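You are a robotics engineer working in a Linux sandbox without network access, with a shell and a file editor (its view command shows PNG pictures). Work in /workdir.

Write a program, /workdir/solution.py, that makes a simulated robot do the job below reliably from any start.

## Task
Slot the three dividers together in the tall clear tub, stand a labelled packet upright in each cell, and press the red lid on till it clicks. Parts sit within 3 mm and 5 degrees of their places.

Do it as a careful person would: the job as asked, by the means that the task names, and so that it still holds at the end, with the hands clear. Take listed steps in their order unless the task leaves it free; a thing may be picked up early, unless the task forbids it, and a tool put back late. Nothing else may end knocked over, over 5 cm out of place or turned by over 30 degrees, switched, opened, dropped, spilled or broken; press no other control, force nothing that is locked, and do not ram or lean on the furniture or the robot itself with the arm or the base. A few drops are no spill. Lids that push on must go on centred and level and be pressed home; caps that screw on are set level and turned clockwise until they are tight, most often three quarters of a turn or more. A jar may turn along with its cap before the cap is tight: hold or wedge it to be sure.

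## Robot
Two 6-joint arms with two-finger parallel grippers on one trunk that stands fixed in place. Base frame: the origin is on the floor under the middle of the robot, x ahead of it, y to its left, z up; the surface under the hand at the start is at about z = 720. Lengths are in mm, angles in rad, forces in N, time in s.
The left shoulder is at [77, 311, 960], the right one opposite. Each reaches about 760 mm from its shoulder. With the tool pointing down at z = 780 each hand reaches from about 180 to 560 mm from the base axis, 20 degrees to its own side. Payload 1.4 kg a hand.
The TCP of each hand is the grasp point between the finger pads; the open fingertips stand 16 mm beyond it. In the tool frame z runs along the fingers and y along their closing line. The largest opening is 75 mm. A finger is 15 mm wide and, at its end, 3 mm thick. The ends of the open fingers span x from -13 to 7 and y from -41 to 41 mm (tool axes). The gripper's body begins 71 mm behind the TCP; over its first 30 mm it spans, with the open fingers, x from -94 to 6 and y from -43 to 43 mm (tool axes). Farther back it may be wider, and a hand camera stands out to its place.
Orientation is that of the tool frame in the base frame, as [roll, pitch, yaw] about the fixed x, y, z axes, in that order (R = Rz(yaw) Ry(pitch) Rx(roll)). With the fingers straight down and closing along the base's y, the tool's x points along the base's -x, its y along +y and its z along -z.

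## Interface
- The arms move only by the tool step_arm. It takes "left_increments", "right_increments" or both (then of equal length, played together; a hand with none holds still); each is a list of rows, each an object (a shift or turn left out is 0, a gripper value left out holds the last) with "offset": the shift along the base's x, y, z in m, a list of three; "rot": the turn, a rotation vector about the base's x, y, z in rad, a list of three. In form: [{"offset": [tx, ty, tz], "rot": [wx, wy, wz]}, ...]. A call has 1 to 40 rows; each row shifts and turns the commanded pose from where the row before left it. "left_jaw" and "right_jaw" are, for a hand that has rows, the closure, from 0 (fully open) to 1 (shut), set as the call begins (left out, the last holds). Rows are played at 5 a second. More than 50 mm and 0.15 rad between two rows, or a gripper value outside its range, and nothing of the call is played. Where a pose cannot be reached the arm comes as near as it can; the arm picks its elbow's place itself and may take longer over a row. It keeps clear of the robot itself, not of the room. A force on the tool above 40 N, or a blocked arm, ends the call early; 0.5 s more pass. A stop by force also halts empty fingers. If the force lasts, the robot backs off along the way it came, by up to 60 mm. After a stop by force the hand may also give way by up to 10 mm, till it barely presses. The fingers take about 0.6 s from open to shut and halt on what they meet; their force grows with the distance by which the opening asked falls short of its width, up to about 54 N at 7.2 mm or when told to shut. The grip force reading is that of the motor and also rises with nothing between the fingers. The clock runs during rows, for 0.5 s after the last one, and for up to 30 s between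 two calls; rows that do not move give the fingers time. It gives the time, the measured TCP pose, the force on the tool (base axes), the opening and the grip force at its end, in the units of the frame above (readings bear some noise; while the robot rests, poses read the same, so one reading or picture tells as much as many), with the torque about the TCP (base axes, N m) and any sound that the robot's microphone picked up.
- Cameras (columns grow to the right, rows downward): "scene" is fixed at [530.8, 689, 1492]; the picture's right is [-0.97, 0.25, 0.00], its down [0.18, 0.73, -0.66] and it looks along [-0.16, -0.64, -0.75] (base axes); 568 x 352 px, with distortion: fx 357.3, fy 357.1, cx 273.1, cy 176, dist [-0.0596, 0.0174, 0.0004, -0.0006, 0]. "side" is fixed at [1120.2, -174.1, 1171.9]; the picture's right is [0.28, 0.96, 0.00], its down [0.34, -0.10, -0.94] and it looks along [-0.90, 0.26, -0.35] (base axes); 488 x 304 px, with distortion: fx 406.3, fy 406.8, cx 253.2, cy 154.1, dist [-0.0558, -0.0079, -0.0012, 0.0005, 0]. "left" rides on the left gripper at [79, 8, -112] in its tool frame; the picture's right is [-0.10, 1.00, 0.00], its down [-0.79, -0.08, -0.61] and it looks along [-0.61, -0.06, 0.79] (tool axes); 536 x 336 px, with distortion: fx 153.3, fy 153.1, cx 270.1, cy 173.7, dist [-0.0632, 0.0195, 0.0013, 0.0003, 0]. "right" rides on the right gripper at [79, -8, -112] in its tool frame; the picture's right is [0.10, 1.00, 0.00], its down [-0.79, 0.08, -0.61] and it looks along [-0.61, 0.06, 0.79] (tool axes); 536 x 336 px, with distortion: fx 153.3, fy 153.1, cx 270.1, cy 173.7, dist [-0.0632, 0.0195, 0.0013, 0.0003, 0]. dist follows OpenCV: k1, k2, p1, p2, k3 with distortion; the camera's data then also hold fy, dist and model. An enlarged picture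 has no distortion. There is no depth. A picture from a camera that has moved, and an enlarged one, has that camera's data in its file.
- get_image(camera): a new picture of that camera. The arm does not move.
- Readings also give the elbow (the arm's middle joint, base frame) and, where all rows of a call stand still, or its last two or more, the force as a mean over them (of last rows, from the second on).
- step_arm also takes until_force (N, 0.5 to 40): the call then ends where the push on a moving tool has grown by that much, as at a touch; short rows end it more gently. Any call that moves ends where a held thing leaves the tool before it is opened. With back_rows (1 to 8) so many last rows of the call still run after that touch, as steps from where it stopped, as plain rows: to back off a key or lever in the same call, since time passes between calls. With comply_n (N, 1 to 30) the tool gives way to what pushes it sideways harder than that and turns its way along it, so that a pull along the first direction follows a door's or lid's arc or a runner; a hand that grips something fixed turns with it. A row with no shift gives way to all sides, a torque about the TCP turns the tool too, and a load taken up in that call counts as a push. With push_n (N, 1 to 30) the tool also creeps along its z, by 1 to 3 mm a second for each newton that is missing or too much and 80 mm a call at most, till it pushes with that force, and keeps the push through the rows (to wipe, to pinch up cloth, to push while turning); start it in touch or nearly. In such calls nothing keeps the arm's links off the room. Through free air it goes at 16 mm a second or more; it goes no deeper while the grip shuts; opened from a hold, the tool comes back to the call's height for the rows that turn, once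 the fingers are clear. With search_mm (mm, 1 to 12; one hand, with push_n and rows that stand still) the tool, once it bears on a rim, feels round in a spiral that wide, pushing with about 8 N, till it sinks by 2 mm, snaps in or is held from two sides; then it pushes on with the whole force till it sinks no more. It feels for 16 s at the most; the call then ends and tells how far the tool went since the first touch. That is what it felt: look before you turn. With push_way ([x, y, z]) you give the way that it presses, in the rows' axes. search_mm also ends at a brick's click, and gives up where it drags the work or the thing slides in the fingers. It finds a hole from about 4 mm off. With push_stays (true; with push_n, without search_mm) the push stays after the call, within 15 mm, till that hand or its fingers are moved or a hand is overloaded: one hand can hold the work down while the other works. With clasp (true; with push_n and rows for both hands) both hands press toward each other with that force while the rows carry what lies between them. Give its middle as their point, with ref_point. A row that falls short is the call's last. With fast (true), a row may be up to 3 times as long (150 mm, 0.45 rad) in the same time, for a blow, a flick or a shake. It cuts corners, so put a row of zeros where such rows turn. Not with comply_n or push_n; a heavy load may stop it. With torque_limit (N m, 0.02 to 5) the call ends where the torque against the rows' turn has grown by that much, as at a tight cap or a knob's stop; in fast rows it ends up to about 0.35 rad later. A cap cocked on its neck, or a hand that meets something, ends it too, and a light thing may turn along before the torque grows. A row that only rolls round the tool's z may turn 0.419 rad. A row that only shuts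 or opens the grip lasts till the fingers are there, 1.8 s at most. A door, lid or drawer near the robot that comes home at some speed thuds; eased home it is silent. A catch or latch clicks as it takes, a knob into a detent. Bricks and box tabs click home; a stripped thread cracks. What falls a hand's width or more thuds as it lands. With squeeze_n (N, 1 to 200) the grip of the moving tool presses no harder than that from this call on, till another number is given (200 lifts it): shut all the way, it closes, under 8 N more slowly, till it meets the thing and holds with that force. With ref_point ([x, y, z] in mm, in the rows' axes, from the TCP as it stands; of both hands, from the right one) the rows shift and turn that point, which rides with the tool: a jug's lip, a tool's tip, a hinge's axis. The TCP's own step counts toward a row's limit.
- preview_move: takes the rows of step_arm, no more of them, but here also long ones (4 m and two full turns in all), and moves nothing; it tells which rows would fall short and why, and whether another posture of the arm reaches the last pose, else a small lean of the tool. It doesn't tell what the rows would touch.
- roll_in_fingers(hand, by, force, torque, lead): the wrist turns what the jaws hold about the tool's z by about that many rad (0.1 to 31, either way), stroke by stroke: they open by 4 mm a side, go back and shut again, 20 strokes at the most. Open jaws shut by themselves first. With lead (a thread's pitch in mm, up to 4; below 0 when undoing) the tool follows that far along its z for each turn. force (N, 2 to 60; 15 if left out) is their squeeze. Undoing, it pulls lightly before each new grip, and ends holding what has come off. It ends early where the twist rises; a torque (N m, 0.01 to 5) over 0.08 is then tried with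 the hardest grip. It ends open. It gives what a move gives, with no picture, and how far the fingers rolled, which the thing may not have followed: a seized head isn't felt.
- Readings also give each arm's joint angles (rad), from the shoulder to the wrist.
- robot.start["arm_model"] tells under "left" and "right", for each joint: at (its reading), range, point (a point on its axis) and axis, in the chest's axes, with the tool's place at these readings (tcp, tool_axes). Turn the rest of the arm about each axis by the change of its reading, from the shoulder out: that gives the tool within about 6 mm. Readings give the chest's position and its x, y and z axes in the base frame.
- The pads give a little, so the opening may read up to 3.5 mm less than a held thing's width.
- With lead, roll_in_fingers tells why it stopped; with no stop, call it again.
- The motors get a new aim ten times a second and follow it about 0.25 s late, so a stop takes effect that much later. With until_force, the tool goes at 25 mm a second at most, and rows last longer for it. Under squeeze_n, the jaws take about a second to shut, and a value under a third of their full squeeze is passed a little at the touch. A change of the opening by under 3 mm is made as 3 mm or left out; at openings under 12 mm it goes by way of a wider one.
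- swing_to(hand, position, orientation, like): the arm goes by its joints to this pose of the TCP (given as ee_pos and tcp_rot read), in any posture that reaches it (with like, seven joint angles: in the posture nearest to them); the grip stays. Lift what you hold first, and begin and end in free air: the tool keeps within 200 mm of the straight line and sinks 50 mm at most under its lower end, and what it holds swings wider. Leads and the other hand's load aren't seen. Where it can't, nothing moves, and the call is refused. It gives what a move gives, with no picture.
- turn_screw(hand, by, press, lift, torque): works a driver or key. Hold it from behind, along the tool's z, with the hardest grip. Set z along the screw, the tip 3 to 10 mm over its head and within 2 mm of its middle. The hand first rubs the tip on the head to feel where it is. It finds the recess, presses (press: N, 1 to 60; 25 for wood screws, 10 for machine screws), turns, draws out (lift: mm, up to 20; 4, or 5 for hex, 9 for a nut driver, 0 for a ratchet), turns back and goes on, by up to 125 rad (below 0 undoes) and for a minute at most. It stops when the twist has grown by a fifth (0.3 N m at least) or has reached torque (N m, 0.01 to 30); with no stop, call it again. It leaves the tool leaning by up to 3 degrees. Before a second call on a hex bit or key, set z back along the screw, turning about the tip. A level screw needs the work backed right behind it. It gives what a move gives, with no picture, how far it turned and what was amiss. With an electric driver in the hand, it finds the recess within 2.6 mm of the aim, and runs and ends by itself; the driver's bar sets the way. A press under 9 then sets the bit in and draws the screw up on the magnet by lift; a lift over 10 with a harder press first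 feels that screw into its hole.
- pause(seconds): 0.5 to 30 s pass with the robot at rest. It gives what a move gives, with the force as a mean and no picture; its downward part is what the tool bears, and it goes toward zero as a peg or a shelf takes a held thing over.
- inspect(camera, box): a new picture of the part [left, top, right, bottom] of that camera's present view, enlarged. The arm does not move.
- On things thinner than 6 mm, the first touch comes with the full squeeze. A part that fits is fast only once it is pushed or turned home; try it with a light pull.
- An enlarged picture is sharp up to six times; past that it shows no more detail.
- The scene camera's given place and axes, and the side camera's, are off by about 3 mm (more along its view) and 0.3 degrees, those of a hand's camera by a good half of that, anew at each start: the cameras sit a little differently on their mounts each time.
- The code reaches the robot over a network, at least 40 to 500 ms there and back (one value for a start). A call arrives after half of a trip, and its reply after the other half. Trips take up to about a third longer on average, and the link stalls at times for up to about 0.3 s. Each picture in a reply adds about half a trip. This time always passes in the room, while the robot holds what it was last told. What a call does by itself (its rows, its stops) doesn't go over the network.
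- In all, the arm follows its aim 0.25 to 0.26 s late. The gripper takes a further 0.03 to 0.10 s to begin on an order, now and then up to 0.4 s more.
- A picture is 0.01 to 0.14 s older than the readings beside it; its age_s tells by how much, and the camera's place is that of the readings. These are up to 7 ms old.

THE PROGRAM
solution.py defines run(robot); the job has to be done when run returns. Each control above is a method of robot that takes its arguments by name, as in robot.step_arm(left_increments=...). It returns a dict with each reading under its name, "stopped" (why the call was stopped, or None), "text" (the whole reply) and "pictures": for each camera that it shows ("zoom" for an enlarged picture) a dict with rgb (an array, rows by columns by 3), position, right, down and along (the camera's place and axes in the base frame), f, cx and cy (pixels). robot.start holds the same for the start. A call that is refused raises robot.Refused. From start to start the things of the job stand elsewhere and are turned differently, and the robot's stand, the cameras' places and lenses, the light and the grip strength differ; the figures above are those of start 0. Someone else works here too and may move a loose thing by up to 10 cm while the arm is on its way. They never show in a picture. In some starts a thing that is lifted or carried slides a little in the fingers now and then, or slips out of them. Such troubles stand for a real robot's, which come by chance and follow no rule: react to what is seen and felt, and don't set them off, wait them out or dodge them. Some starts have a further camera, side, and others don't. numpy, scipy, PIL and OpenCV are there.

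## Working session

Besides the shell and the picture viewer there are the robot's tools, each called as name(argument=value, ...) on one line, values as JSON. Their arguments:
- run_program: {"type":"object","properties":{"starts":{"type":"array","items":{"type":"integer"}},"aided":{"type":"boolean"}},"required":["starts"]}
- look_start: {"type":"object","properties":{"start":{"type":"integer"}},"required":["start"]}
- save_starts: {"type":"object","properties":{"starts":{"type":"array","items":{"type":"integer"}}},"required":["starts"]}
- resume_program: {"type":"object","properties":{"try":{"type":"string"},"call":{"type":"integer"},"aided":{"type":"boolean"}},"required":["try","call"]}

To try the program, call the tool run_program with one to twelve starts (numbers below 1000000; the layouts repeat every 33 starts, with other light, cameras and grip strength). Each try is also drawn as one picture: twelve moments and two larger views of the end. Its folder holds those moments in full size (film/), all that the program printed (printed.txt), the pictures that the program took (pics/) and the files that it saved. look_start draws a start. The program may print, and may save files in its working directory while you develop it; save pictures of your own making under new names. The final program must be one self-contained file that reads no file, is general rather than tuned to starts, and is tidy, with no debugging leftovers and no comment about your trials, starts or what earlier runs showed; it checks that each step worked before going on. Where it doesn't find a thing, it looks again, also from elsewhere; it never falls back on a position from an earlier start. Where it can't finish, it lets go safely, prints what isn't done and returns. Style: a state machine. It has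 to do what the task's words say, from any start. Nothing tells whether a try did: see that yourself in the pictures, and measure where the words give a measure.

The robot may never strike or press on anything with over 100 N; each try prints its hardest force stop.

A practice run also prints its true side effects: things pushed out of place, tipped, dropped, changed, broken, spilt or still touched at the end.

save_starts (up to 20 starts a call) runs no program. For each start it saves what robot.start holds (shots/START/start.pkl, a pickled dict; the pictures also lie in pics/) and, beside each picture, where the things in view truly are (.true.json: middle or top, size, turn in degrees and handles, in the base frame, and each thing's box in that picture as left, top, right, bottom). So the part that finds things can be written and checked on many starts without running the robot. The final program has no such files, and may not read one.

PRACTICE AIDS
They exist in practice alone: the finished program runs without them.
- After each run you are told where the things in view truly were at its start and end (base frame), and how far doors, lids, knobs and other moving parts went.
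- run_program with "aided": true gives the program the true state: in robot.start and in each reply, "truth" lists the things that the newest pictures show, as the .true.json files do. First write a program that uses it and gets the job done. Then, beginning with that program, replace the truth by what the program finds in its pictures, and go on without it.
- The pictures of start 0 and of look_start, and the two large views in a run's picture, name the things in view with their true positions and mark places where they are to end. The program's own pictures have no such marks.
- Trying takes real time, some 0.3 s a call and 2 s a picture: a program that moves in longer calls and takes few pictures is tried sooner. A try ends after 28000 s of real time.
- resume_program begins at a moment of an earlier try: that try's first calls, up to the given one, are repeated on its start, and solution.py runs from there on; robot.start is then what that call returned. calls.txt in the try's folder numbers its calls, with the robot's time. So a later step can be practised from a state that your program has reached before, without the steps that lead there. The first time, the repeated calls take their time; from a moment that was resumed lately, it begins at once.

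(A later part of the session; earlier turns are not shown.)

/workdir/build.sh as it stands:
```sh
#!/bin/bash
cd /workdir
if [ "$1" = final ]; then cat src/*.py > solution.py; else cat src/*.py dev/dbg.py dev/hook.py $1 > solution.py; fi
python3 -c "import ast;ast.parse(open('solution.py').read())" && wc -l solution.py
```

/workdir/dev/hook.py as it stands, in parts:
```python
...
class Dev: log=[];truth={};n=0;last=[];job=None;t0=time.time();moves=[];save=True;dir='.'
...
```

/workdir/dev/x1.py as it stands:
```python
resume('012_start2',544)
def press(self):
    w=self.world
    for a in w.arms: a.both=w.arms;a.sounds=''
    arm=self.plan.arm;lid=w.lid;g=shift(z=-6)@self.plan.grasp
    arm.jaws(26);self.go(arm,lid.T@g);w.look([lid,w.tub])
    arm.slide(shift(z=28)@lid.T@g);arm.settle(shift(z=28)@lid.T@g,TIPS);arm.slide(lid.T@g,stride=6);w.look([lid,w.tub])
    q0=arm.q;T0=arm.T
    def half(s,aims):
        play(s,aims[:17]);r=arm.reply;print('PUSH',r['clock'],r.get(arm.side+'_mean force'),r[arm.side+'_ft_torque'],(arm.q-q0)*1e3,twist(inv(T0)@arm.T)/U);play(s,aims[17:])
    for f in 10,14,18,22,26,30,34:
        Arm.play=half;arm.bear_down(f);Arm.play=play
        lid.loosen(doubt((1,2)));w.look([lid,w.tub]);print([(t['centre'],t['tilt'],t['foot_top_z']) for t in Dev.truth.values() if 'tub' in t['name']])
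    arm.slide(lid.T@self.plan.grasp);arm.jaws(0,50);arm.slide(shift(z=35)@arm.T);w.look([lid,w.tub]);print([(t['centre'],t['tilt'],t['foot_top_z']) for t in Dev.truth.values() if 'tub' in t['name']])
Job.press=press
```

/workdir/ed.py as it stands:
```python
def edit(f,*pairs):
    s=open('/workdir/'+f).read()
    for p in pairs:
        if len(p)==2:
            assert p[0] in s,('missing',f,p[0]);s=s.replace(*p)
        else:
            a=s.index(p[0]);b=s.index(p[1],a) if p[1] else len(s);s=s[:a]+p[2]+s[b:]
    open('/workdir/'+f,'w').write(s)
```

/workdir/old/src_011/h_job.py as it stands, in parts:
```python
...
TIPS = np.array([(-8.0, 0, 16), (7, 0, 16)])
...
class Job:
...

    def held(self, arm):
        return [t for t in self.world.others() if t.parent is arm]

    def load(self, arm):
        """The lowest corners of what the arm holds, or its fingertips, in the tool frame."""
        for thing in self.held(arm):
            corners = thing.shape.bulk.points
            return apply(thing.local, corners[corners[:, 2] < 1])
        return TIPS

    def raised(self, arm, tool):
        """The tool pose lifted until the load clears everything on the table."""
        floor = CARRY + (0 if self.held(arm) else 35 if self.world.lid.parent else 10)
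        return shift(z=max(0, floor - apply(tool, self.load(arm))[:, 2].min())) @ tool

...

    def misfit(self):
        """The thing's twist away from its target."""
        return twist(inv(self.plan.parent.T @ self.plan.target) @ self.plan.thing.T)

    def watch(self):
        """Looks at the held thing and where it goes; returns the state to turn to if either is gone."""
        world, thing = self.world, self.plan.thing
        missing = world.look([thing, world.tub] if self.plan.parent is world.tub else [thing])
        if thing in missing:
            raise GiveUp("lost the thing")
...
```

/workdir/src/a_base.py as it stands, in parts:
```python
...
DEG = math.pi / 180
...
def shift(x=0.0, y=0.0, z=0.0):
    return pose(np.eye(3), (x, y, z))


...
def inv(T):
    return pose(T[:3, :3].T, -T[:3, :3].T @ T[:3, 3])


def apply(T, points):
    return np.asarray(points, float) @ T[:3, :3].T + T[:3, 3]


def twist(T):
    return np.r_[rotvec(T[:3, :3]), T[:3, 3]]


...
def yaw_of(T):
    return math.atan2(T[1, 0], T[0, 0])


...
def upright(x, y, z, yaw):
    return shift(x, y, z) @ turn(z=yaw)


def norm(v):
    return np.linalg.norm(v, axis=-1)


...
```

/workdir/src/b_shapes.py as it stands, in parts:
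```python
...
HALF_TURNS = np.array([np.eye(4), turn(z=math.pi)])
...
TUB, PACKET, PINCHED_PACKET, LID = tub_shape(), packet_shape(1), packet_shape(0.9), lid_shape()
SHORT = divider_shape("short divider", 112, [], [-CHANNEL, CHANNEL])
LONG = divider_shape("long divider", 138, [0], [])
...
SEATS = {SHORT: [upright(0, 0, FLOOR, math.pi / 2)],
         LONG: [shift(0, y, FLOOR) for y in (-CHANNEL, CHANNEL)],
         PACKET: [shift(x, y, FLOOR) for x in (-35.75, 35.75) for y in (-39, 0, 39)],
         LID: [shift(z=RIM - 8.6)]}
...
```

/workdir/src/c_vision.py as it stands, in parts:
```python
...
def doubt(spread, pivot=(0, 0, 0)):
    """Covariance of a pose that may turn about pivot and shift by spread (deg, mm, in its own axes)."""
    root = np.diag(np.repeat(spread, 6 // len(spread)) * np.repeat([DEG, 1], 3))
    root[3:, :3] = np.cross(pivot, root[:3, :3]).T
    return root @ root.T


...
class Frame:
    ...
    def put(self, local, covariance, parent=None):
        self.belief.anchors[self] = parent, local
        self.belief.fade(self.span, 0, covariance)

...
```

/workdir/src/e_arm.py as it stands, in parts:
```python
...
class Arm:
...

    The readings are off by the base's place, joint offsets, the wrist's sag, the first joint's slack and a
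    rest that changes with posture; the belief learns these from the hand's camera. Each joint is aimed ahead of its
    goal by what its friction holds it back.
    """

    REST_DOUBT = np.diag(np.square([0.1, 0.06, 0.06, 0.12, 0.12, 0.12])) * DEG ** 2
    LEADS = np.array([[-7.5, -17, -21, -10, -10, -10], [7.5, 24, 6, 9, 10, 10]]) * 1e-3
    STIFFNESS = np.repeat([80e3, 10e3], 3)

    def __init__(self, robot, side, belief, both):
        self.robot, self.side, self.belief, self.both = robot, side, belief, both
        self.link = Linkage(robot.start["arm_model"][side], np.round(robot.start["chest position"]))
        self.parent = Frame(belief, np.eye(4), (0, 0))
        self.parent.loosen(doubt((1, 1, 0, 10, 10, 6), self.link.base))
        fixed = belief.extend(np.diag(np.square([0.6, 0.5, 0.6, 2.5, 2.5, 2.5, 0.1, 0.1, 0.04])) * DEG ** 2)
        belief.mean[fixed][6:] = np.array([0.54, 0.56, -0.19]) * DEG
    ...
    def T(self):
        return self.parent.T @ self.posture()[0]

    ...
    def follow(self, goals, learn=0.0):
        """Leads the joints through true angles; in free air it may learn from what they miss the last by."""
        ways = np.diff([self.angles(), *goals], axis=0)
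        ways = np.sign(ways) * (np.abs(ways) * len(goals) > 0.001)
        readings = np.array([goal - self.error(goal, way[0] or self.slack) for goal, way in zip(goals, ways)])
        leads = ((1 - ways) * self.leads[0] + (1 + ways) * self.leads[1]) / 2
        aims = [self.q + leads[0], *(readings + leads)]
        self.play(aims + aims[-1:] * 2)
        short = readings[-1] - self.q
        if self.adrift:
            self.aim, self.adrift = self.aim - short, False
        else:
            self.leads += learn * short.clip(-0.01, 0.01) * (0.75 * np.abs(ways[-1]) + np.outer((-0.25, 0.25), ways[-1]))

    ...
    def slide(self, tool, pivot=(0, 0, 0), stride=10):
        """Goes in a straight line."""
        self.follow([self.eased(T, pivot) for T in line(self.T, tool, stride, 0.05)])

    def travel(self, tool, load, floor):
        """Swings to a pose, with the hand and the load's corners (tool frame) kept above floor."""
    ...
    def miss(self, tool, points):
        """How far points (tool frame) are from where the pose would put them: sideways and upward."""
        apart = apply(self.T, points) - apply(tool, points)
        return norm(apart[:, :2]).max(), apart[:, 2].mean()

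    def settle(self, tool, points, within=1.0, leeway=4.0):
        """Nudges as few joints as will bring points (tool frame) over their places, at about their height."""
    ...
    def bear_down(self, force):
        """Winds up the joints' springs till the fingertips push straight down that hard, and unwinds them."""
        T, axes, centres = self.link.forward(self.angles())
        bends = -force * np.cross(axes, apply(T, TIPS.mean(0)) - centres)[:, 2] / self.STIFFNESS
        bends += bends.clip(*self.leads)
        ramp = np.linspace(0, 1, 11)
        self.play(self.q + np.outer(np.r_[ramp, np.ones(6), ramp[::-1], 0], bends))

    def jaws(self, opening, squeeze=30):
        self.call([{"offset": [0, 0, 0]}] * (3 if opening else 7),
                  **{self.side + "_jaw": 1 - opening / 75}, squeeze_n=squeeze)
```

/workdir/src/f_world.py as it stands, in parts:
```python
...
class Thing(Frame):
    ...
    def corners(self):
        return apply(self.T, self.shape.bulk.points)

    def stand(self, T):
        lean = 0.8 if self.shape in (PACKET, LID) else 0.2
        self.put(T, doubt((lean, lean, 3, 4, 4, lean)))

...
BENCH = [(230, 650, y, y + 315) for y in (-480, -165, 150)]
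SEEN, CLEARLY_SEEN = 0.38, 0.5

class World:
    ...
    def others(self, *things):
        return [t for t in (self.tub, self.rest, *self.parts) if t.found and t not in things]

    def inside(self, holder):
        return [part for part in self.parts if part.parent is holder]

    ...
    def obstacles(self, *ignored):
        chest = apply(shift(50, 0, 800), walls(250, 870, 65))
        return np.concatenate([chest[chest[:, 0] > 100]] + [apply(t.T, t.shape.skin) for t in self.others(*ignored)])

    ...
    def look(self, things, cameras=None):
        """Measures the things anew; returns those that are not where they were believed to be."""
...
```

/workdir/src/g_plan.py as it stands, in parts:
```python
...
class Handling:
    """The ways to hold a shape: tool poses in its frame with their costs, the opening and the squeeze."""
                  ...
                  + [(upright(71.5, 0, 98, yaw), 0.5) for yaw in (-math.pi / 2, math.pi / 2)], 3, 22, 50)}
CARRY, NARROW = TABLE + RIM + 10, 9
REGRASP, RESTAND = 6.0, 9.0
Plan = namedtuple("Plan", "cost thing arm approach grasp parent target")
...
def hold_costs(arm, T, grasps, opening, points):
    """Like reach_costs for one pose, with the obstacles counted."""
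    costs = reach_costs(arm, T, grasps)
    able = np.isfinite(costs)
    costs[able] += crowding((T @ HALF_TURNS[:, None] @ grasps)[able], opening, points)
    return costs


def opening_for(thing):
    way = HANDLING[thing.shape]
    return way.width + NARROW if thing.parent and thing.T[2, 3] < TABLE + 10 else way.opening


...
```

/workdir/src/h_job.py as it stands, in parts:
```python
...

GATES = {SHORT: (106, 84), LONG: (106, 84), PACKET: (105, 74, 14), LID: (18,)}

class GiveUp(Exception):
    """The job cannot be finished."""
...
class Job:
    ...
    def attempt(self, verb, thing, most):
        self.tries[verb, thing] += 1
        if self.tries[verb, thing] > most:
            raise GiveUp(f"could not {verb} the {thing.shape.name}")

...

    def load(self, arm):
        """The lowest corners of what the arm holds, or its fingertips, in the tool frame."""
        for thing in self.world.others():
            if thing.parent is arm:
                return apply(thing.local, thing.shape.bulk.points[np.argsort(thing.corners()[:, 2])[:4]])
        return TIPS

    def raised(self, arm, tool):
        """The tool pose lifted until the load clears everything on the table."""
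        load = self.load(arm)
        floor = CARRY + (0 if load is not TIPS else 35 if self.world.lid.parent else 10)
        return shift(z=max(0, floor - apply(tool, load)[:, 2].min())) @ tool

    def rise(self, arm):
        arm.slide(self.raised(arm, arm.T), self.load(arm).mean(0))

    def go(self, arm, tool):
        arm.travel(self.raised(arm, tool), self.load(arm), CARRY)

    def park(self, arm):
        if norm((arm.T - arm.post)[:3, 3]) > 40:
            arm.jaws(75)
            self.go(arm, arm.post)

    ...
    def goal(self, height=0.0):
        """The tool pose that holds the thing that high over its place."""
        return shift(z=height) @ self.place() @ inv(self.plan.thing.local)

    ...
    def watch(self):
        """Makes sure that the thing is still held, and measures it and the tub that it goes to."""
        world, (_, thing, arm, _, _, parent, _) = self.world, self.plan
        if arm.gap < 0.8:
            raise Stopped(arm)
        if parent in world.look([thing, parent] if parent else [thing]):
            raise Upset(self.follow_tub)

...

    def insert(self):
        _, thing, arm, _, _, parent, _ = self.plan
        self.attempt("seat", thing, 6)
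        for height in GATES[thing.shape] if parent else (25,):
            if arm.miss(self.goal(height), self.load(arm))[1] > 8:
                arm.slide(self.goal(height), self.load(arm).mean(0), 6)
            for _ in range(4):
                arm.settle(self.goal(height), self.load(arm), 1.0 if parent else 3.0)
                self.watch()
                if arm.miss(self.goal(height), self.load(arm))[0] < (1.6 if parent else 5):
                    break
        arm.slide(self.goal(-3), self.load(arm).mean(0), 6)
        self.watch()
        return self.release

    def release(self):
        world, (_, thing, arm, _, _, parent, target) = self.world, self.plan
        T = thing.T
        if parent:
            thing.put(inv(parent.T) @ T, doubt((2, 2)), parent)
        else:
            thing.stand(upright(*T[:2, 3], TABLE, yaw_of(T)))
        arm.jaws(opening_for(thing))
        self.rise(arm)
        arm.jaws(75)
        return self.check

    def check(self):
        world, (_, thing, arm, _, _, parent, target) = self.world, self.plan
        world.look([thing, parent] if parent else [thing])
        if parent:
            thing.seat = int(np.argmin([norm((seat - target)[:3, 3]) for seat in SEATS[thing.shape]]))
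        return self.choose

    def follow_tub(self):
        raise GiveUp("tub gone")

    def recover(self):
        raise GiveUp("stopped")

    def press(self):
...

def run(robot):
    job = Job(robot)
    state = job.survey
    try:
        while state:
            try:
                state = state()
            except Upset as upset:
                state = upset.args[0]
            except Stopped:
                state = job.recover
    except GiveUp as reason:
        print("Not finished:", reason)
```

resume_program(try="012_start2", call=544, aided=true)

```text
start 2: the program ran to its end; ended at 808 s after 44 calls; force stops 0; side effects: tub lid is still touched; picture: runs/014_start2/film.png
truly, at the start (base frame, mm): tall clear tub middle [432.0, -92.0, 770.0], turned -88.0 degrees; short divider middle [414.0, 60.0, 766.0], turned -14.0 degrees; long divider middle [420.0, 87.0, 766.0], turned -14.0 degrees; long divider middle [407.0, 32.0, 766.0], turned -14.0 degrees; yellow label packet middle [305.0, -34.0, 764.0], turned 117.0 degrees; yellow label packet middle [434.0, -366.0, 764.0], turned 8.0 degrees; yellow label packet middle [319.0, -218.0, 764.0], turned -42.0 degrees; yellow label packet middle [515.0, -333.0, 764.0], turned 41.0 degrees; yellow label packet middle [593.0, -60.0, 764.0], turned -168.0 degrees; yellow label packet middle [410.0, -274.0, 764.0], turned 86.0 degrees; red tub lid middle [421.0, 322.0, 736.0], turned 169.0 degrees; flour scoop middle [600.0, -230.0, 736.0], turned -86.0 degrees; divider rest middle [414.0, 60.0, 734.0], turned -104.0 degrees; small zip bag middle [582.0, 32.0, 722.0]; kitchen scale tare button middle [674.0, -115.0, 739.0], slid to -0.0 (shut 0.0, open 2.0)
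truly, at the end (base frame, mm): tall clear tub middle [434.0, -92.0, 770.0], turned -88.0 degrees; short divider middle [434.0, -92.0, 756.0], turned 2.0 degrees; long divider middle [414.0, -92.0, 756.0], turned -88.0 degrees; long divider middle [454.0, -91.0, 756.0], turned 92.0 degrees; yellow label packet middle [468.0, -53.0, 768.0], turned 92.0 degrees; yellow label packet middle [395.0, -128.0, 768.0], turned 92.0 degrees; yellow label packet middle [391.0, -56.0, 768.0], turned 92.0 degrees; yellow label packet middle [473.0, -126.0, 768.0], turned 92.0 degrees; yellow label packet middle [432.0, -54.0, 768.0], turned -88.0 degrees; yellow label packet middle [433.0, -127.0, 768.0], turned 92.0 degrees; red tub lid middle [434.0, -92.0, 827.0], turned 92.0 degrees; divider rest middle [413.0, 58.0, 734.0], turned -105.0 degrees; small zip bag middle [582.0, 32.0, 722.0]; flour scoop middle [600.0, -230.0, 736.0], turned -86.0 degrees; kitchen scale tare button middle [674.0, -115.0, 739.0], slid to -0.0 (shut 0.0, open 2.0); small zip bag middle [580.0, 142.0, 722.0]
truly, parts that move: kitchen scale tare button slides from 0 (shut) to 2 (open) mm: -0 at the start, -0 to -0 on the way, -0 at the end

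[([432.0, -91.0, 770.0], 0, [720.0, 820.0]), ([432.0, -91.0, 828.0], 0, [812.0, 844.0])]
   TEXT 568 heard: snap
PUSH 773.9 [-3.72, 2.55, 18.91] [-0.21, -0.28, -0.01] [ -2.01  25.3  -21.95  46.75  17.38  -3.77] [ 1.03  2.63 -0.79 11.27 -3.83  4.24]
  look 114 c572 0.6s lid 0.92 (s0.87/60 r0.91/61 l0.90/61) err [-1.5  1.1  0.2] yaw 0.0 tilt 0.3/0 | tub 0.89 (s0.82/115 r0.92/158 l0.89/77) err [-1.6  1.2 -0.1] yaw 0.2 tilt 0.1/0
       misfit [ 0.1 -0.3 -0.2 -0.   0.   0.6] gap 26.4 F [-0.7, -1.0, 2.6] slid 
[([432.0, -91.0, 770.0], 0, [720.0, 820.0]), ([432.0, -91.0, 827.0], 0, [811.0, 843.0])]
PUSH 782.3 [-4.28, 2.99, 22.82] [-0.32, -0.41, -0.09] [ -1.87  36.47 -38.28  64.43  19.    -4.47] [ 1.42  3.17 -0.97 13.03 -4.72  5.42]
  look 115 c577 0.5s lid 0.92 (s0.87/60 r0.91/60 l0.91/61) err [-1.1  1.9  0.2] yaw 0.0 tilt 0.2/0 | tub 0.89 (s0.81/115 r0.91/157 l0.90/76) err [-1.1  1.9 -0.1] yaw 0.2 tilt 0.1/0
       misfit [ 0.1 -0.3 -0.2  0.   0.   0.6] gap 26.4 F [3.9, -3.0, 1.8] slid 
[([432.0, -92.0, 770.0], 0, [720.0, 820.0]), ([432.0, -92.0, 827.0], 0, [811.0, 843.0]), ([433.0, -92.0, 827.0], 0, [811.0, 843.0]), ([433.0, -92.0, 770.0], 0, [720.0, 820.0])]
PUSH 790.7 [-2.76, 1.26, 25.85] [-0.35, -0.37, 0.05] [ -0.54  55.13 -52.19  79.87  23.22  -5.83] [ 1.91  4.07 -1.26 17.78 -5.76  9.89]
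  look 116 c582 0.5s lid 0.92 (s0.86/60 r0.91/60 l0.90/61) err [-1.6  1.7  0.1] yaw -0.0 tilt 0.2/0 | tub 0.88 (s0.80/115 r0.91/158 l0.89/78) err [-1.7  1.7 -0.1] yaw 0.2 tilt 0.1/0
       misfit [ 0.1 -0.3 -0.2  0.   0.   0.6] gap 26.4 F [3.9, -3.2, 2.7] slid 
[([433.0, -92.0, 770.0], 0, [720.0, 820.0]), ([433.0, -92.0, 827.0], 0, [811.0, 843.0])]
PUSH 799.1 [-2.88, 0.93, 29.78] [-0.36, -0.5, -0.02] [ -0.3   75.41 -92.01 111.29  27.89  -7.35] [ 2.18  4.77 -1.45 18.53 -5.3  10.13]
  look 117 c587 0.5s lid 0.92 (s0.87/60 r0.90/60 l0.90/60) err [-1.2  1.5  0.2] yaw -0.0 tilt 0.2/0 | tub 0.89 (s0.80/115 r0.91/158 l0.89/78) err [-1.2  1.5 -0.1] yaw 0.1 tilt 0.1/0
       misfit [ 0.1 -0.2 -0.2  0.   0.   0.6] gap 26.4 F [5.2, -4.6, 2.5] slid 
[([433.0, -92.0, 770.0], 0, [720.0, 820.0]), ([433.0, -92.0, 827.0], 0, [811.0, 843.0])]
   STOPPED 588 stopped in row 17 (left hand): the arm was blocked (hand on something outside); the commanded pose is now the measured one
   TEXT 588 stops so far: 1
   TEXT 588 stopped in row 17 (left hand): the arm was blocked (hand on something outside); the commanded pose is now the measured one
RECOVER c588 79s
Not finished: stopped
END c588 79s
```

```bash
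cd /workdir && grep -E "PUSH|TEXT|^\[|misfit" runs/014_start2/printed.txt | cut -c1-200 | head -18
```

```text
       misfit [ 0.3 -0.2 -0.1 -0.3 -0.2  2.3] gap 26.4 F [3.2, -3.1, -1.2] slid 
       misfit [ 0.2 -0.2 -0.1 -0.2 -0.1  2.2] gap 26.4 F [-2.5, 1.1, 0.8] slid 
PUSH 757.2 [-3.28, 2.48, 9.73] [-0.07, -0.06, -0.01] [-2.17  9.51  2.4  19.29 10.93 -2.69] [ 0.6   1.63 -0.51  8.49 -2.71  3.27]
       misfit [ 0.1 -0.3 -0.1 -0.2 -0.4  1.7] gap 26.4 F [-5.1, 4.0, -0.6] slid 
[([432.0, -91.0, 770.0], 0, [720.0, 820.0]), ([432.0, -91.0, 828.0], 0, [812.0, 844.0])]
PUSH 765.5 [-3.3, 2.87, 14.46] [-0.13, -0.13, -0.02] [-1.92 15.08 -6.27 30.52 14.03 -2.8 ] [ 0.79  2.09 -0.66  9.8  -3.4   3.37]
       misfit [ 0.1 -0.3 -0.2 -0.3 -0.4  1.7] gap 26.4 F [-4.8, 4.1, 0.6] slid 
[([432.0, -91.0, 770.0], 0, [720.0, 820.0]), ([432.0, -91.0, 828.0], 0, [812.0, 844.0])]
   TEXT 568 heard: snap
PUSH 773.9 [-3.72, 2.55, 18.91] [-0.21, -0.28, -0.01] [ -2.01  25.3  -21.95  46.75  17.38  -3.77] [ 1.03  2.63 -0.79 11.27 -3.83  4.24]
       misfit [ 0.1 -0.3 -0.2 -0.   0.   0.6] gap 26.4 F [-0.7, -1.0, 2.6] slid 
[([432.0, -91.0, 770.0], 0, [720.0, 820.0]), ([432.0, -91.0, 827.0], 0, [811.0, 843.0])]
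PUSH 782.3 [-4.28, 2.99, 22.82] [-0.32, -0.41, -0.09] [ -1.87  36.47 -38.28  64.43  19.    -4.47] [ 1.42  3.17 -0.97 13.03 -4.72  5.42]
       misfit [ 0.1 -0.3 -0.2  0.   0.   0.6] gap 26.4 F [3.9, -3.0, 1.8] slid 
[([432.0, -92.0, 770.0], 0, [720.0, 820.0]), ([432.0, -92.0, 827.0], 0, [811.0, 843.0]), ([433.0, -92.0, 827.0], 0, [811.0, 843.0]), ([433.0, -92.0, 770.0], 0, [720.0, 820.0])]
PUSH 790.7 [-2.76, 1.26, 25.85] [-0.35, -0.37, 0.05] [ -0.54  55.13 -52.19  79.87  23.22  -5.83] [ 1.91  4.07 -1.26 17.78 -5.76  9.89]
       misfit [ 0.1 -0.3 -0.2  0.   0.   0.6] gap 26.4 F [3.9, -3.2, 2.7] slid 
[([433.0, -92.0, 770.0], 0, [720.0, 820.0]), ([433.0, -92.0, 827.0], 0, [811.0, 843.0])]
```

```bash
cd /workdir && sed -i 's/for f in 10,14,18,22,26,30,34:/for f in 19,:/' dev/x1.py && sed -i 's/np.repeat(\[80e3, 10e3\], 3)/np.repeat([80e3, 13e3], 3)/' src/e_arm.py && ./build.sh dev/x1.py; grep -h TEXT runs/012*/printed.txt | head
```

```text
1495 solution.py
```

resume_program(try="012_start2", call=544, aided=true)

```text
start 2: the program ran to its end; ended at 767 s after 23 calls; force stops 0; side effects: tub lid is still touched; picture: runs/015_start2/film.png
truly, at the start (base frame, mm): tall clear tub middle [432.0, -92.0, 770.0], turned -88.0 degrees; short divider middle [414.0, 60.0, 766.0], turned -14.0 degrees; long divider middle [420.0, 87.0, 766.0], turned -14.0 degrees; long divider middle [407.0, 32.0, 766.0], turned -14.0 degrees; yellow label packet middle [305.0, -34.0, 764.0], turned 117.0 degrees; yellow label packet middle [434.0, -366.0, 764.0], turned 8.0 degrees; yellow label packet middle [319.0, -218.0, 764.0], turned -42.0 degrees; yellow label packet middle [515.0, -333.0, 764.0], turned 41.0 degrees; yellow label packet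 middle [593.0, -60.0, 764.0], turned -168.0 degrees; yellow label packet middle [410.0, -274.0, 764.0], turned 86.0 degrees; red tub lid middle [421.0, 322.0, 736.0], turned 169.0 degrees; flour scoop middle [600.0, -230.0, 736.0], turned -86.0 degrees; divider rest middle [414.0, 60.0, 734.0], turned -104.0 degrees; small zip bag middle [582.0, 32.0, 722.0]; kitchen scale tare button middle [674.0, -115.0, 739.0], slid to -0.0 (shut 0.0, open 2.0)
truly, at the end (base frame, mm): tall clear tub middle [427.0, -85.0, 791.0], turned -88.0 degrees; short divider middle [427.0, -85.0, 777.0], turned 2.0 degrees; long divider middle [407.0, -85.0, 777.0], turned -88.0 degrees; long divider middle [446.0, -83.0, 776.0], turned 92.0 degrees; yellow label packet middle [460.0, -46.0, 789.0], turned 92.0 degrees; yellow label packet middle [387.0, -121.0, 789.0], turned 92.0 degrees; yellow label packet middle [384.0, -49.0, 791.0], turned 92.0 degrees; yellow label packet middle [466.0, -119.0, 787.0], turned 92.0 degrees; yellow label packet middle [425.0, -48.0, 790.0], turned -88.0 degrees; yellow label packet middle [426.0, -120.0, 788.0], turned 92.0 degrees; red tub lid middle [428.0, -87.0, 848.0], turned 92.0 degrees; divider rest middle [413.0, 58.0, 734.0], turned -105.0 degrees; small zip bag middle [582.0, 32.0, 722.0]; flour scoop middle [600.0, -230.0, 736.0], turned -86.0 degrees; kitchen scale tare button middle [674.0, -115.0, 739.0], slid to -0.0 (shut 0.0, open 2.0); small zip bag middle [580.0, 142.0, 722.0]
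truly, parts that move: kitchen scale tare button slides from 0 (shut) to 2 (open) mm: -0 at the start, -0 to -0 on the way, -0 at the end
CHOOSE c544 0s
  look 110 c549 0.6s lid 0.90 (s0.87/66 r0.83/67 l0.91/71) err [-1.9  1.2  0.9] yaw 0.0 tilt 0.3/0 | tub 0.87 (s0.81/115 r0.91/161 l0.82/49) err [-1.2  1.4 -0.1] yaw 0.1 tilt 0.1/0
       misfit [ 0.3 -0.2 -0.1 -0.3 -0.2  2.3] gap 26.4 F [3.2, -3.1, -1.2] slid 
       settle 1.3 -2.7 -> 0.4 -1.1 in 2
  look 111 c556 0.5s lid 0.92 (s0.87/62 r0.89/62 l0.91/67) err [-1.9  1.3  0.8] yaw 0.1 tilt 0.3/0 | tub 0.88 (s0.82/115 r0.91/160 l0.82/37) err [-1.1  1.5 -0.1] yaw 0.2 tilt 0.1/0
       misfit [ 0.2 -0.2 -0.1 -0.2 -0.1  2.2] gap 26.4 F [3.2, -2.0, 1.9] slid 
   TEXT 557 heard: snap
PUSH 755.5 [-4.78, 4.06, 17.23] [-0.16, -0.27, -0.01] [-1.57 26.58  7.01 26.06 17.28 -4.14] [ 1.33  3.   -1.02 17.63 -5.33 10.6 ]
  look 112 c561 0.5s lid 0.92 (s0.87/60 r0.91/61 l0.90/62) err [-1.7  1.2  0.2] yaw 0.1 tilt 0.2/0 | tub 0.89 (s0.82/115 r0.91/157 l0.88/77) err [-1.8  1.2 -0.1] yaw 0.2 tilt 0.1/0
       misfit [ 0.1 -0.3 -0.1  0.  -0.   0.7] gap 26.4 F [2.3, -2.6, -0.4] slid 
[([432.0, -91.0, 770.0], 0, [720.0, 820.0]), ([432.0, -91.0, 827.0], 0, [811.0, 843.0])]
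  look 113 c567 1.1s MISSING lid 0.01 (s0.01/65 r0.01/65 l0.00/73) err [ -2.1   3.1 -20.7] yaw -0.0 tilt 0.2/2 | tub 0.44 (s0.39/115 r0.44/157 l0.56/30) err [ -1.2   1.  -21.1] yaw 0.1 tilt 0.1/2
       misfit [ 0.1 -0.3 -0.1  0.  -0.   0.7] gap 13.2 F [-9.6, 7.9, -5.1] slid 
[([427.0, -85.0, 791.0], 2, [738.0, 844.0]), ([428.0, -87.0, 848.0], 2, [828.0, 867.0])]
END c567 32s
```

```bash
cd /workdir && python3 - <<'E'
from ed import edit
edit('src/e_arm.py',("self.aim, self.adrift = self.aim - short, False","self.aim, self.adrift = self.aim - short * (np.abs(short).max() > 0.02), False"),("[80e3, 13e3]","[80e3, 12e3]"))
edit('src/g_plan.py',("CARRY, NARROW =","PRESSING = Handling([(upright(0, 0, 27, k * math.pi / 4), abs(k) / 2) for k in (0, -1, 1)], 0, 56, 0)\nCARRY, NARROW ="))
open('src/g_plan.py','a').write('''

def plan_pressing(world):
    """The hand, astride the lid's handle, that can press on the lid with the shortest lever, or None."""
    lid, way = world.lid, PRESSING
    costs = np.array([hold_costs(arm, lid.T, way.grasps, way.opening, world.obstacles(lid, *world.inside(world.tub)))
                      + way.costs + norm(lid.T[:2, 3] - arm.link.base[:2]) / 50 for arm in world.arms])
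    side, half, k = np.unravel_index(costs.argmin(), costs.shape)
    grasp = HALF_TURNS[half] @ way.grasps[k]
    plan = Plan(costs.min(), lid, world.arms[side], grasp, grasp, world.tub, SEATS[LID][0])
    return plan if np.isfinite(plan.cost) else None
''')
edit('src/f_world.py',("SEEN, CLEARLY_SEEN = 0.38, 0.5","SEEN, CLEARLY_SEEN = 0.4, 0.55"))
edit('src/h_job.py',
("GATES = {SHORT: (106, 84), LONG: (106, 84), PACKET: (105, 74, 14), LID: (18,)}","GATES = {SHORT: (106, 84), LONG: (106, 84), PACKET: (105, 74, 2), LID: (18,)}"),
("    def load(self, arm):","    def raised(",'''    def held(self, arm):
        return next((thing for thing in self.world.others() if thing.parent is arm), None)

    def load(self, arm):
        """The lowest corners of what the arm holds, or its fingertips, in the tool frame."""
        thing = self.held(arm)
        return apply(thing.local, thing.shape.bulk.points[np.argsort(thing.corners()[:, 2])[:4]]) if thing else TIPS

'''),
("        load = self.load(arm)\n        floor = CARRY + (0 if load is not TIPS else 35 if self.world.lid.parent else 10)\n        return shift(z=max(0, floor - apply(tool, load)","        floor = CARRY + (0 if self.held(arm) else 35 if self.world.lid.parent else 10)\n        return shift(z=max(0, floor - apply(tool, self.load(arm))"),
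("    def insert(self):","def run(robot):",'''    def insert(self):
        _, thing, arm, _, _, parent, _ = self.plan
        self.attempt("seat", thing, 6)
        for height in GATES[thing.shape] if parent else (25,):
            if arm.miss(self.goal(height), self.load(arm))[1] > 8:
                arm.slide(self.goal(height), self.load(arm).mean(0), 6)
            within = 1.0 if parent and height < 100 else 2.0
            for _ in range(4):
                arm.settle(self.goal(height), self.load(arm), within, 4 if height > 5 else 2.5)
                self.watch()
                if arm.miss(self.goal(height), self.load(arm))[0] < 1.6 * within:
                    break
        if not (parent and thing.shape is PACKET):
            arm.slide(self.goal(-3), self.load(arm).mean(0), 6)
            self.watch()
        return self.release if arm.miss(self.goal(), self.load(arm))[1] < 8 else self.lift

    def release(self):
        _, thing, arm, _, _, parent, target = self.plan
        if parent:
            thing.put(inv(parent.T) @ thing.T, doubt((2, 2)), parent)
        else:
            thing.stand(upright(*thing.T[:2, 3], target[2, 3], yaw_of(thing.T)))
        arm.jaws(opening_for(thing))
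        self.rise(arm)
        arm.jaws(75)
        return self.check

    def check(self):
        world, thing, parent = self.world, self.plan.thing, self.plan.parent
        world.look([thing, parent] if parent else [thing])
        if parent:
            index, off, askew = thing.misfit()
            if off < (4 if thing.shape is LID else 2.7) and askew < (1.5 if thing.shape is LID else 4) * DEG:
                thing.seat = index
        return self.choose

    def follow_tub(self):
        raise GiveUp("tub gone")

    def recover(self):
        for arm in self.world.arms:
            self.rise(arm)
        self.world.look([self.plan.thing, self.world.tub])
        raise GiveUp("stopped")

    def press(self):
        world, lid = self.world, self.world.lid
        self.attempt("press home", lid, 3)
        self.plan = plan_pressing(world)
        if not self.plan:
            raise GiveUp("could not reach to press the lid")
        arm, grasp = self.plan.arm, self.plan.grasp
        for other in world.arms:
            if other is not arm:
                self.park(other)
        arm.jaws(PRESSING.opening)
        self.go(arm, lid.T @ grasp)
        world.look([lid, world.tub])
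        arm.slide(shift(z=28) @ lid.T @ grasp)
        arm.settle(shift(z=28) @ lid.T @ grasp, TIPS, 2.0)
        arm.slide(lid.T @ grasp, stride=6)
        arm.sounds = ""
        for force in 20, 27, 32:
            arm.bear_down(force)
            if arm.sounds:
                break
        self.rise(arm)
        return self.finish if arm.sounds else self.press

    def finish(self):
        for arm in self.world.arms:
            self.park(arm)
        self.world.look([self.world.lid, self.world.tub])
        print("Done.")


'''),
("arm.travel(self.raised(arm, tool), self.load(arm), CARRY)","arm.travel(self.raised(arm, tool), self.load(arm), self.floor(arm))"),
("    def raised(","    def rise(",'''    def floor(self, arm):
        """The height at which the arm's load clears everything on the table."""
        return CARRY + (0 if self.held(arm) else 35 if self.world.lid.parent else 10)

    def raised(self, arm, tool):
        return shift(z=max(0, self.floor(arm) - apply(tool, self.load(arm))[:, 2].min())) @ tool

'''))
edit('src/f_world.py',("    def stand(self",'''    def misfit(self):
        """For a part in the tub: its nearest seat, and how far its middle is off that and how far it is turned."""
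        middle = shift(z=self.shape.height / 2)
        offs = np.array([twist(inv(seat @ half @ middle) @ self.local @ middle)
                         for seat in SEATS[self.shape] for half in HALF_TURNS])
        best = (norm(offs[:, 3:]) + norm(offs[:, :3])).argmin()
        return int(best) // 2, norm(offs[best, 3:]), norm(offs[best, :3])

    def stand(self'''))
edit('dev/hook.py',("def run(robot):\n    cv2.setNumThreads(1)","""_print=print
Dev.out=None
def print(*a,**k):
    t=' '.join(map(str,a))
    if not Dev.save: return _print(t)
    Dev.out=Dev.out or open('full.txt','w');Dev.out.write(t+'\\n');Dev.out.flush()
    if not t.startswith((' ','CHOOSE','APPROACH','GRIP','LIFT','CARRY','INSERT','RELEASE','CHECK','SURVEY','CALIB','FINISH')) or 'heard' in t: _print(t[-900:])
def run(robot):
    cv2.setNumThreads(1)"""))
E
./build.sh
```

```text
1542 solution.py
```

run_program(starts=[0,1,5,6,7,8,9,10], aided=true)

```text
start 0: the program ran to its end; ended at 724 s after 508 calls; force stops 0; side effects: none; picture: runs/016_start0/film.png
truly, at the start (base frame, mm): tall clear tub middle [498.0, -57.0, 770.0], turned 174.0 degrees; short divider middle [498.0, 120.0, 766.0], turned -25.0 degrees; long divider middle [510.0, 146.0, 766.0], turned -25.0 degrees; long divider middle [486.0, 95.0, 766.0], turned -25.0 degrees; yellow label packet middle [374.0, -248.0, 764.0], turned -122.0 degrees; yellow label packet middle [362.0, -66.0, 764.0], turned -155.0 degrees; yellow label packet middle [373.0, 8.0, 764.0], turned -152.0 degrees; yellow label packet middle [417.0, -167.0, 764.0], turned -150.0 degrees; yellow label packet middle [551.0, -185.0, 764.0], turned -96.0 degrees; yellow label packet middle [469.0, -241.0, 764.0], turned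 16.0 degrees; red tub lid middle [495.0, 341.0, 736.0], turned -157.0 degrees; divider rest middle [498.0, 120.0, 734.0], turned -115.0 degrees; flour scoop middle [650.0, -180.0, 736.0], turned -86.0 degrees; small zip bag middle [632.0, 82.0, 722.0]
truly, at the end (base frame, mm): tall clear tub middle [499.0, -57.0, 770.0], turned 174.0 degrees; short divider middle [499.0, -58.0, 756.0], turned -96.0 degrees; long divider middle [500.0, -38.0, 756.0], turned -6.0 degrees; long divider middle [496.0, -77.0, 756.0], turned -6.0 degrees; yellow label packet middle [458.0, -91.0, 768.0], turned 173.0 degrees; yellow label packet middle [533.0, -61.0, 768.0], turned 174.0 degrees; yellow label packet middle [462.0, -53.0, 768.0], turned 173.0 degrees; yellow label packet middle [529.0, -100.0, 768.0], turned 175.0 degrees; yellow label packet middle [538.0, -23.0, 768.0], turned 174.0 degrees; yellow label packet middle [467.0, -16.0, 768.0], turned -6.0 degrees; red tub lid middle [499.0, -57.0, 827.0], turned 174.0 degrees; divider rest middle [498.0, 120.0, 734.0], turned -115.0 degrees
truly, parts that move: kitchen scale tare button slides from 0 (shut) to 2 (open) mm: -0 at the start, -0 to -0 on the way, -0 at the end
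PRESS c486 705s
   TEXT 501 heard: snap
Done.
END c508 745s

start 1: the program ran to its end; ended at 734 s after 529 calls; force stops 0; side effects: none; picture: runs/016_start1/film.png
truly, at the start (base frame, mm): tall clear tub middle [318.0, -206.0, 770.0], turned -67.0 degrees; short divider middle [371.0, -33.0, 766.0], turned -7.0 degrees; long divider middle [374.0, -5.0, 766.0], turned -7.0 degrees; long divider middle [368.0, -61.0, 766.0], turned -7.0 degrees; yellow label packet middle [363.0, -406.0, 764.0], turned -73.0 degrees; yellow label packet middle [519.0, -166.0, 764.0], turned -91.0 degrees; yellow label packet middle [424.0, -361.0, 764.0], turned -109.0 degrees; yellow label packet middle [261.0, -371.0, 764.0], turned 74.0 degrees; yellow label packet middle [438.0, -264.0, 764.0], turned -83.0 degrees; yellow label packet middle [469.0, -447.0, 764.0], turned 136.0 degrees; red tub lid middle [402.0, 136.0, 736.0], turned -122.0 degrees; divider rest middle [371.0, -33.0, 734.0], turned -97.0 degrees; flour scoop middle [550.0, -330.0, 736.0], turned -86.0 degrees; small zip bag middle [530.0, 42.0, 722.0]; small zip bag middle [532.0, -68.0, 722.0]; small zip bag middle [535.0, 152.0, 722.0]
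truly, at the end (base frame, mm): tall clear tub middle [316.0, -206.0, 770.0], turned -67.0 degrees; short divider middle [316.0, -206.0, 756.0], turned 24.0 degrees; long divider middle [333.0, -199.0, 756.0], turned -67.0 degrees; long divider middle [299.0, -215.0, 756.0], turned -67.0 degrees; yellow label packet middle [296.0, -255.0, 768.0], turned 113.0 degrees; yellow label packet middle [302.0, -173.0, 768.0], turned -67.0 degrees; yellow label packet middle [266.0, -187.0, 768.0], turned 114.0 degrees; yellow label packet middle [337.0, -158.0, 768.0], turned -67.0 degrees; yellow label packet middle [331.0, -240.0, 768.0], turned -66.0 degrees; yellow label packet middle [368.0, -225.0, 768.0], turned -67.0 degrees; red tub lid middle [316.0, -206.0, 827.0], turned -67.0 degrees; flour scoop middle [550.0, -330.0, 736.0], turned -86.0 degrees; clear tub middle [601.0, 439.0, 747.0], turned -90.0 degrees; divider rest middle [371.0, -34.0, 734.0], turned -97.0 degrees; small zip bag middle [535.0, 152.0, 722.0]
truly, parts that move: kitchen scale tare button slides from 0 (shut) to 2 (open) mm: -0 at the start, -0 to -0 on the way, -0 at the end
PRESS c514 759s
   TEXT 523 heard: snap
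Done.
END c529 783s

start 5: the program ran to its end; ended at 706 s after 525 calls; force stops 0; side effects: none; picture: runs/016_start5/film.png
truly, at the start (base frame, mm): tall clear tub middle [423.0, -42.0, 770.0], turned 0.0 degrees; short divider middle [461.0, 98.0, 766.0], turned 2.0 degrees; long divider middle [460.0, 126.0, 766.0], turned 2.0 degrees; long divider middle [462.0, 70.0, 766.0], turned 2.0 degrees; yellow label packet middle [351.0, 121.0, 764.0], turned -89.0 degrees; yellow label packet middle [535.0, -69.0, 764.0], turned 97.0 degrees; yellow label packet middle [393.0, -269.0, 764.0], turned 33.0 degrees; yellow label packet middle [497.0, -267.0, 764.0], turned -11.0 degrees; yellow label packet middle [583.0, 22.0, 765.0], turned -110.0 degrees; yellow label packet middle [489.0, -177.0, 764.0], turned -122.0 degrees; red tub lid middle [440.0, 250.0, 736.0], turned 90.0 degrees; divider rest middle [461.0, 98.0, 734.0], turned -88.0 degrees; flour scoop middle [650.0, -180.0, 736.0], turned -86.0 degrees; small zip bag middle [630.0, 192.0, 722.0]; small zip bag middle [632.0, 82.0, 722.0]
truly, at the end (base frame, mm): tall clear tub middle [419.0, -40.0, 770.0], turned 0.0 degrees; short divider middle [420.0, -40.0, 756.0], turned -90.0 degrees; long divider middle [419.0, -20.0, 756.0], turned 0.0 degrees; long divider middle [419.0, -60.0, 756.0], turned 1.0 degrees; yellow label packet middle [383.0, -2.0, 768.0], turned 1.0 degrees; yellow label packet middle [455.0, -2.0, 768.0], turned 1.0 degrees; yellow label packet middle [384.0, -41.0, 768.0], turned 0.0 degrees; yellow label packet middle [455.0, -79.0, 768.0], turned 0.0 degrees; yellow label packet middle [454.0, -39.0, 768.0], turned -179.0 degrees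; yellow label packet middle [383.0, -81.0, 768.0], turned -179.0 degrees; red tub lid middle [419.0, -40.0, 827.0], turned 0.0 degrees; divider rest middle [461.0, 98.0, 734.0], turned -88.0 degrees
truly, parts that move: kitchen scale tare button slides from 0 (shut) to 2 (open) mm: -0 at the start, -0 to -0 on the way, -0 at the end
PRESS c506 712s
   TEXT 518 heard: snap
Done.
END c525 750s

start 6: the program ran to its end; ended at 833 s after 689 calls; force stops 0; side effects: none; picture: runs/016_start6/film.png
truly, at the start (base frame, mm): tall clear tub middle [520.0, -137.0, 770.0], turned -79.0 degrees; short divider middle [442.0, 8.0, 766.0], turned -6.0 degrees; long divider middle [445.0, 36.0, 766.0], turned -6.0 degrees; long divider middle [439.0, -20.0, 766.0], turned -6.0 degrees; yellow label packet middle [529.0, -250.0, 764.0], turned 179.0 degrees; yellow label packet middle [400.0, -137.0, 764.0], turned -142.0 degrees; yellow label packet middle [387.0, -368.0, 764.0], turned 84.0 degrees; yellow label packet middle [447.0, -384.0, 764.0], turned -93.0 degrees; yellow label packet middle [565.0, -380.0, 764.0], turned 24.0 degrees; yellow label packet middle [445.0, -278.0, 764.0], turned 138.0 degrees; red tub lid middle [536.0, 209.0, 738.0], turned -20.0 degrees
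truly, at the end (base frame, mm): tall clear tub middle [520.0, -164.0, 770.0], turned 179.0 degrees; short divider middle [520.0, -164.0, 756.0], turned 89.0 degrees; long divider middle [521.0, -144.0, 756.0], turned -1.0 degrees; long divider middle [520.0, -184.0, 756.0], turned -2.0 degrees; yellow label packet middle [486.0, -123.0, 768.0], turned 178.0 degrees; yellow label packet middle [484.0, -162.0, 768.0], turned 179.0 degrees; yellow label packet middle [554.0, -203.0, 768.0], turned -1.0 degrees; yellow label packet middle [556.0, -165.0, 768.0], turned -1.0 degrees; yellow label packet middle [557.0, -125.0, 768.0], turned -1.0 degrees; yellow label packet middle [483.0, -202.0, 768.0], turned 178.0 degrees; red tub lid middle [520.0, -164.0, 827.0], turned 179.0 degrees
truly, parts that move: kitchen scale tare button slides from 0 (shut) to 2 (open) mm: -0 at the start, -0 to -0 on the way, -0 at the end
PRESS c671 897s
   TEXT 682 heard: snap
Done.
END c689 921s

start 7: the program ran to its end; ended at 663 s after 496 calls; force stops 0; side effects: none; picture: runs/016_start7/film.png
truly, at the start (base frame, mm): tall clear tub middle [401.0, -151.0, 770.0], turned 75.0 degrees; short divider middle [441.0, 13.0, 766.0], turned 1.0 degrees; long divider middle [441.0, 41.0, 766.0], turned 1.0 degrees; long divider middle [442.0, -15.0, 766.0], turned 1.0 degrees; yellow label packet middle [360.0, -356.0, 764.0], turned -96.0 degrees; yellow label packet middle [307.0, -299.0, 764.0], turned -70.0 degrees; yellow label packet middle [527.0, -80.0, 764.0], turned 50.0 degrees; yellow label packet middle [483.0, -353.0, 764.0], turned 107.0 degrees; yellow label packet middle [499.0, -280.0, 764.0], turned 179.0 degrees; yellow label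 packet middle [515.0, -189.0, 764.0], turned -107.0 degrees; red tub lid middle [490.0, 238.0, 736.0], turned 64.0 degrees; divider rest middle [441.0, 13.0, 734.0], turned -89.0 degrees; flour scoop middle [600.0, -280.0, 736.0], turned -86.0 degrees; small zip bag middle [583.0, -18.0, 722.0]; kitchen scale tare button middle [674.0, -165.0, 739.0], slid to -0.0 (shut 0.0, open 2.0); small zip bag middle [580.0, 92.0, 722.0]
truly, at the end (base frame, mm): tall clear tub middle [400.0, -149.0, 770.0], turned 76.0 degrees; short divider middle [400.0, -148.0, 756.0], turned -14.0 degrees; long divider middle [381.0, -143.0, 756.0], turned 76.0 degrees; long divider middle [419.0, -153.0, 756.0], turned 76.0 degrees; yellow label packet middle [352.0, -175.0, 768.0], turned -105.0 degrees; yellow label packet middle [371.0, -104.0, 768.0], turned 75.0 degrees; yellow label packet middle [392.0, -183.0, 768.0], turned 75.0 degrees; yellow label packet middle [448.0, -123.0, 768.0], turned -104.0 degrees; yellow label packet middle [429.0, -193.0, 768.0], turned -103.0 degrees; yellow label packet middle [407.0, -114.0, 768.0], turned -104.0 degrees; red tub lid middle [400.0, -149.0, 827.0], turned -104.0 degrees; flour scoop middle [600.0, -280.0, 736.0], turned -86.0 degrees
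truly, parts that move: kitchen scale tare button slides from 0 (shut) to 2 (open) mm: -0 at the start, -0 to -0 on the way, -0 at the end
PRESS c478 684s
   TEXT 490 heard: snap
Done.
END c496 717s

start 8: the program ran to its end; ended at 954 s after 630 calls; force stops 0; side effects: none; picture: runs/016_start8/film.png
truly, at the start (base frame, mm): tall clear tub middle [521.0, -98.0, 770.0], turned -97.0 degrees; short divider middle [447.0, 61.0, 766.0], turned 14.0 degrees; long divider middle [440.0, 88.0, 766.0], turned 14.0 degrees; long divider middle [453.0, 33.0, 766.0], turned 14.0 degrees; yellow label packet middle [359.0, -68.0, 764.0], turned -64.0 degrees; yellow label packet middle [435.0, -230.0, 764.0], turned 114.0 degrees; yellow label packet middle [358.0, -288.0, 764.0], turned 95.0 degrees; yellow label packet middle [457.0, -323.0, 764.0], turned 54.0 degrees; yellow label packet middle [572.0, -249.0, 764.0], turned -102.0 degrees; yellow label packet middle [519.0, -316.0, 764.0], turned 85.0 degrees; red tub lid middle [544.0, 241.0, 738.0], turned 36.0 degrees; divider rest middle [447.0, 61.0, 734.0], turned -76.0 degrees; small zip bag middle [630.0, 142.0, 722.0]; small zip bag middle [632.0, 32.0, 722.0]; small zip bag middle [639.0, 250.0, 722.0]
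truly, at the end (base frame, mm): tall clear tub middle [522.0, -108.0, 770.0], turned -95.0 degrees; short divider middle [521.0, -108.0, 756.0], turned -5.0 degrees; long divider middle [502.0, -106.0, 756.0], turned 85.0 degrees; long divider middle [541.0, -109.0, 756.0], turned 85.0 degrees; yellow label packet middle [487.0, -65.0, 768.0], turned -95.0 degrees; yellow label packet middle [563.0, -73.0, 768.0], turned -94.0 degrees; yellow label packet middle [525.0, -69.0, 768.0], turned -95.0 degrees; yellow label packet middle [521.0, -140.0, 768.0], turned 84.0 degrees; yellow label packet middle [558.0, -145.0, 768.0], turned -94.0 degrees; yellow label packet middle [481.0, -136.0, 768.0], turned 85.0 degrees; red tub lid middle [522.0, -108.0, 827.0], turned 85.0 degrees; divider rest middle [443.0, 55.0, 734.0], turned -77.0 degrees
truly, parts that move: kitchen scale tare button slides from 0 (shut) to 2 (open) mm: -0 at the start, -0 to -0 on the way, -0 at the end
PRESS c616 974s
   TEXT 624 heard: snap
Done.
END c630 998s

start 9: the program ran to its end; ended at 721 s after 569 calls; force stops 0; side effects: none; picture: runs/016_start9/film.png
truly, at the start (base frame, mm): tall clear tub middle [513.0, -121.0, 770.0], turned -75.0 degrees; short divider middle [443.0, 37.0, 766.0], turned 16.0 degrees; long divider middle [435.0, 64.0, 766.0], turned 16.0 degrees; long divider middle [451.0, 10.0, 766.0], turned 16.0 degrees; yellow label packet middle [398.0, -342.0, 764.0], turned 116.0 degrees; yellow label packet middle [529.0, -351.0, 764.0], turned -7.0 degrees; yellow label packet middle [375.0, -268.0, 764.0], turned -30.0 degrees; yellow label packet middle [380.0, -121.0, 764.0], turned -68.0 degrees; yellow label packet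 middle [554.0, -263.0, 764.0], turned -101.0 degrees; yellow label packet middle [613.0, -406.0, 764.0], turned 14.0 degrees; red tub lid middle [453.0, 242.0, 736.0], turned -30.0 degrees
truly, at the end (base frame, mm): tall clear tub middle [486.0, -96.0, 770.0], turned -165.0 degrees; short divider middle [485.0, -96.0, 756.0], turned 105.0 degrees; long divider middle [480.0, -77.0, 756.0], turned 15.0 degrees; long divider middle [491.0, -114.0, 756.0], turned 15.0 degrees; yellow label packet middle [450.0, -104.0, 768.0], turned -166.0 degrees; yellow label packet middle [529.0, -124.0, 768.0], turned 15.0 degrees; yellow label packet middle [460.0, -142.0, 768.0], turned 14.0 degrees; yellow label packet middle [441.0, -66.0, 768.0], turned -166.0 degrees; yellow label packet middle [509.0, -49.0, 768.0], turned -165.0 degrees; yellow label packet middle [520.0, -87.0, 768.0], turned 15.0 degrees; red tub lid middle [486.0, -96.0, 827.0], turned 14.0 degrees
truly, parts that move: kitchen scale tare button slides from 0 (shut) to 2 (open) mm: -0 at the start, -0 to -0 on the way, -0 at the end
PRESS c554 758s
   TEXT 562 heard: snap
Done.
END c569 785s

start 10: the program ran to its end; ended at 754 s after 555 calls; force stops 0; side effects: none; picture: runs/016_start10/film.png
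truly, at the start (base frame, mm): tall clear tub middle [410.0, 3.0, 770.0], turned -84.0 degrees; short divider middle [451.0, 158.0, 766.0], turned -1.0 degrees; long divider middle [452.0, 186.0, 766.0], turned -1.0 degrees; long divider middle [450.0, 130.0, 766.0], turned -1.0 degrees; yellow label packet middle [333.0, 161.0, 764.0], turned 14.0 degrees; yellow label packet middle [430.0, -189.0, 764.0], turned 57.0 degrees; yellow label packet middle [357.0, -179.0, 764.0], turned -168.0 degrees; yellow label packet middle [319.0, -294.0, 764.0], turned -159.0 degrees; yellow label packet middle [596.0, 2.0, 764.0], turned 64.0 degrees; yellow label packet middle [303.0, -108.0, 764.0], turned 121.0 degrees; red tub lid middle [524.0, 306.0, 738.0], turned -82.0 degrees; divider rest middle [451.0, 158.0, 734.0], turned -91.0 degrees; small zip bag middle [562.0, 176.0, 722.0]; small zip bag middle [594.0, 301.0, 722.0]; small zip bag middle [580.0, 79.0, 722.0]; torn zip bag middle [676.0, 192.0, 722.0]
truly, at the end (base frame, mm): tall clear tub middle [408.0, 1.0, 770.0], turned -84.0 degrees; short divider middle [408.0, 1.0, 756.0], turned 6.0 degrees; long divider middle [388.0, -2.0, 756.0], turned -84.0 degrees; long divider middle [427.0, 3.0, 756.0], turned -84.0 degrees; yellow label packet middle [365.0, 34.0, 768.0], turned -84.0 degrees; yellow label packet middle [373.0, -36.0, 768.0], turned 96.0 degrees; yellow label packet middle [450.0, -32.0, 768.0], turned -83.0 degrees; yellow label packet middle [412.0, -33.0, 768.0], turned -84.0 degrees; yellow label packet middle [404.0, 36.0, 768.0], turned 97.0 degrees; yellow label packet middle [442.0, 41.0, 768.0], turned 96.0 degrees; red tub lid middle [408.0, 1.0, 827.0], turned 96.0 degrees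; divider rest middle [451.0, 158.0, 734.0], turned -92.0 degrees; small zip bag middle [595.0, 301.0, 722.0]; small zip bag middle [562.0, 176.0, 722.0]
truly, parts that move: kitchen scale tare button slides from 0 (shut) to 2 (open) mm: -0 at the start, -0 to -0 on the way, -0 at the end
PRESS c541 781s
   TEXT 549 heard: snap
Done.
END c555 804s
```

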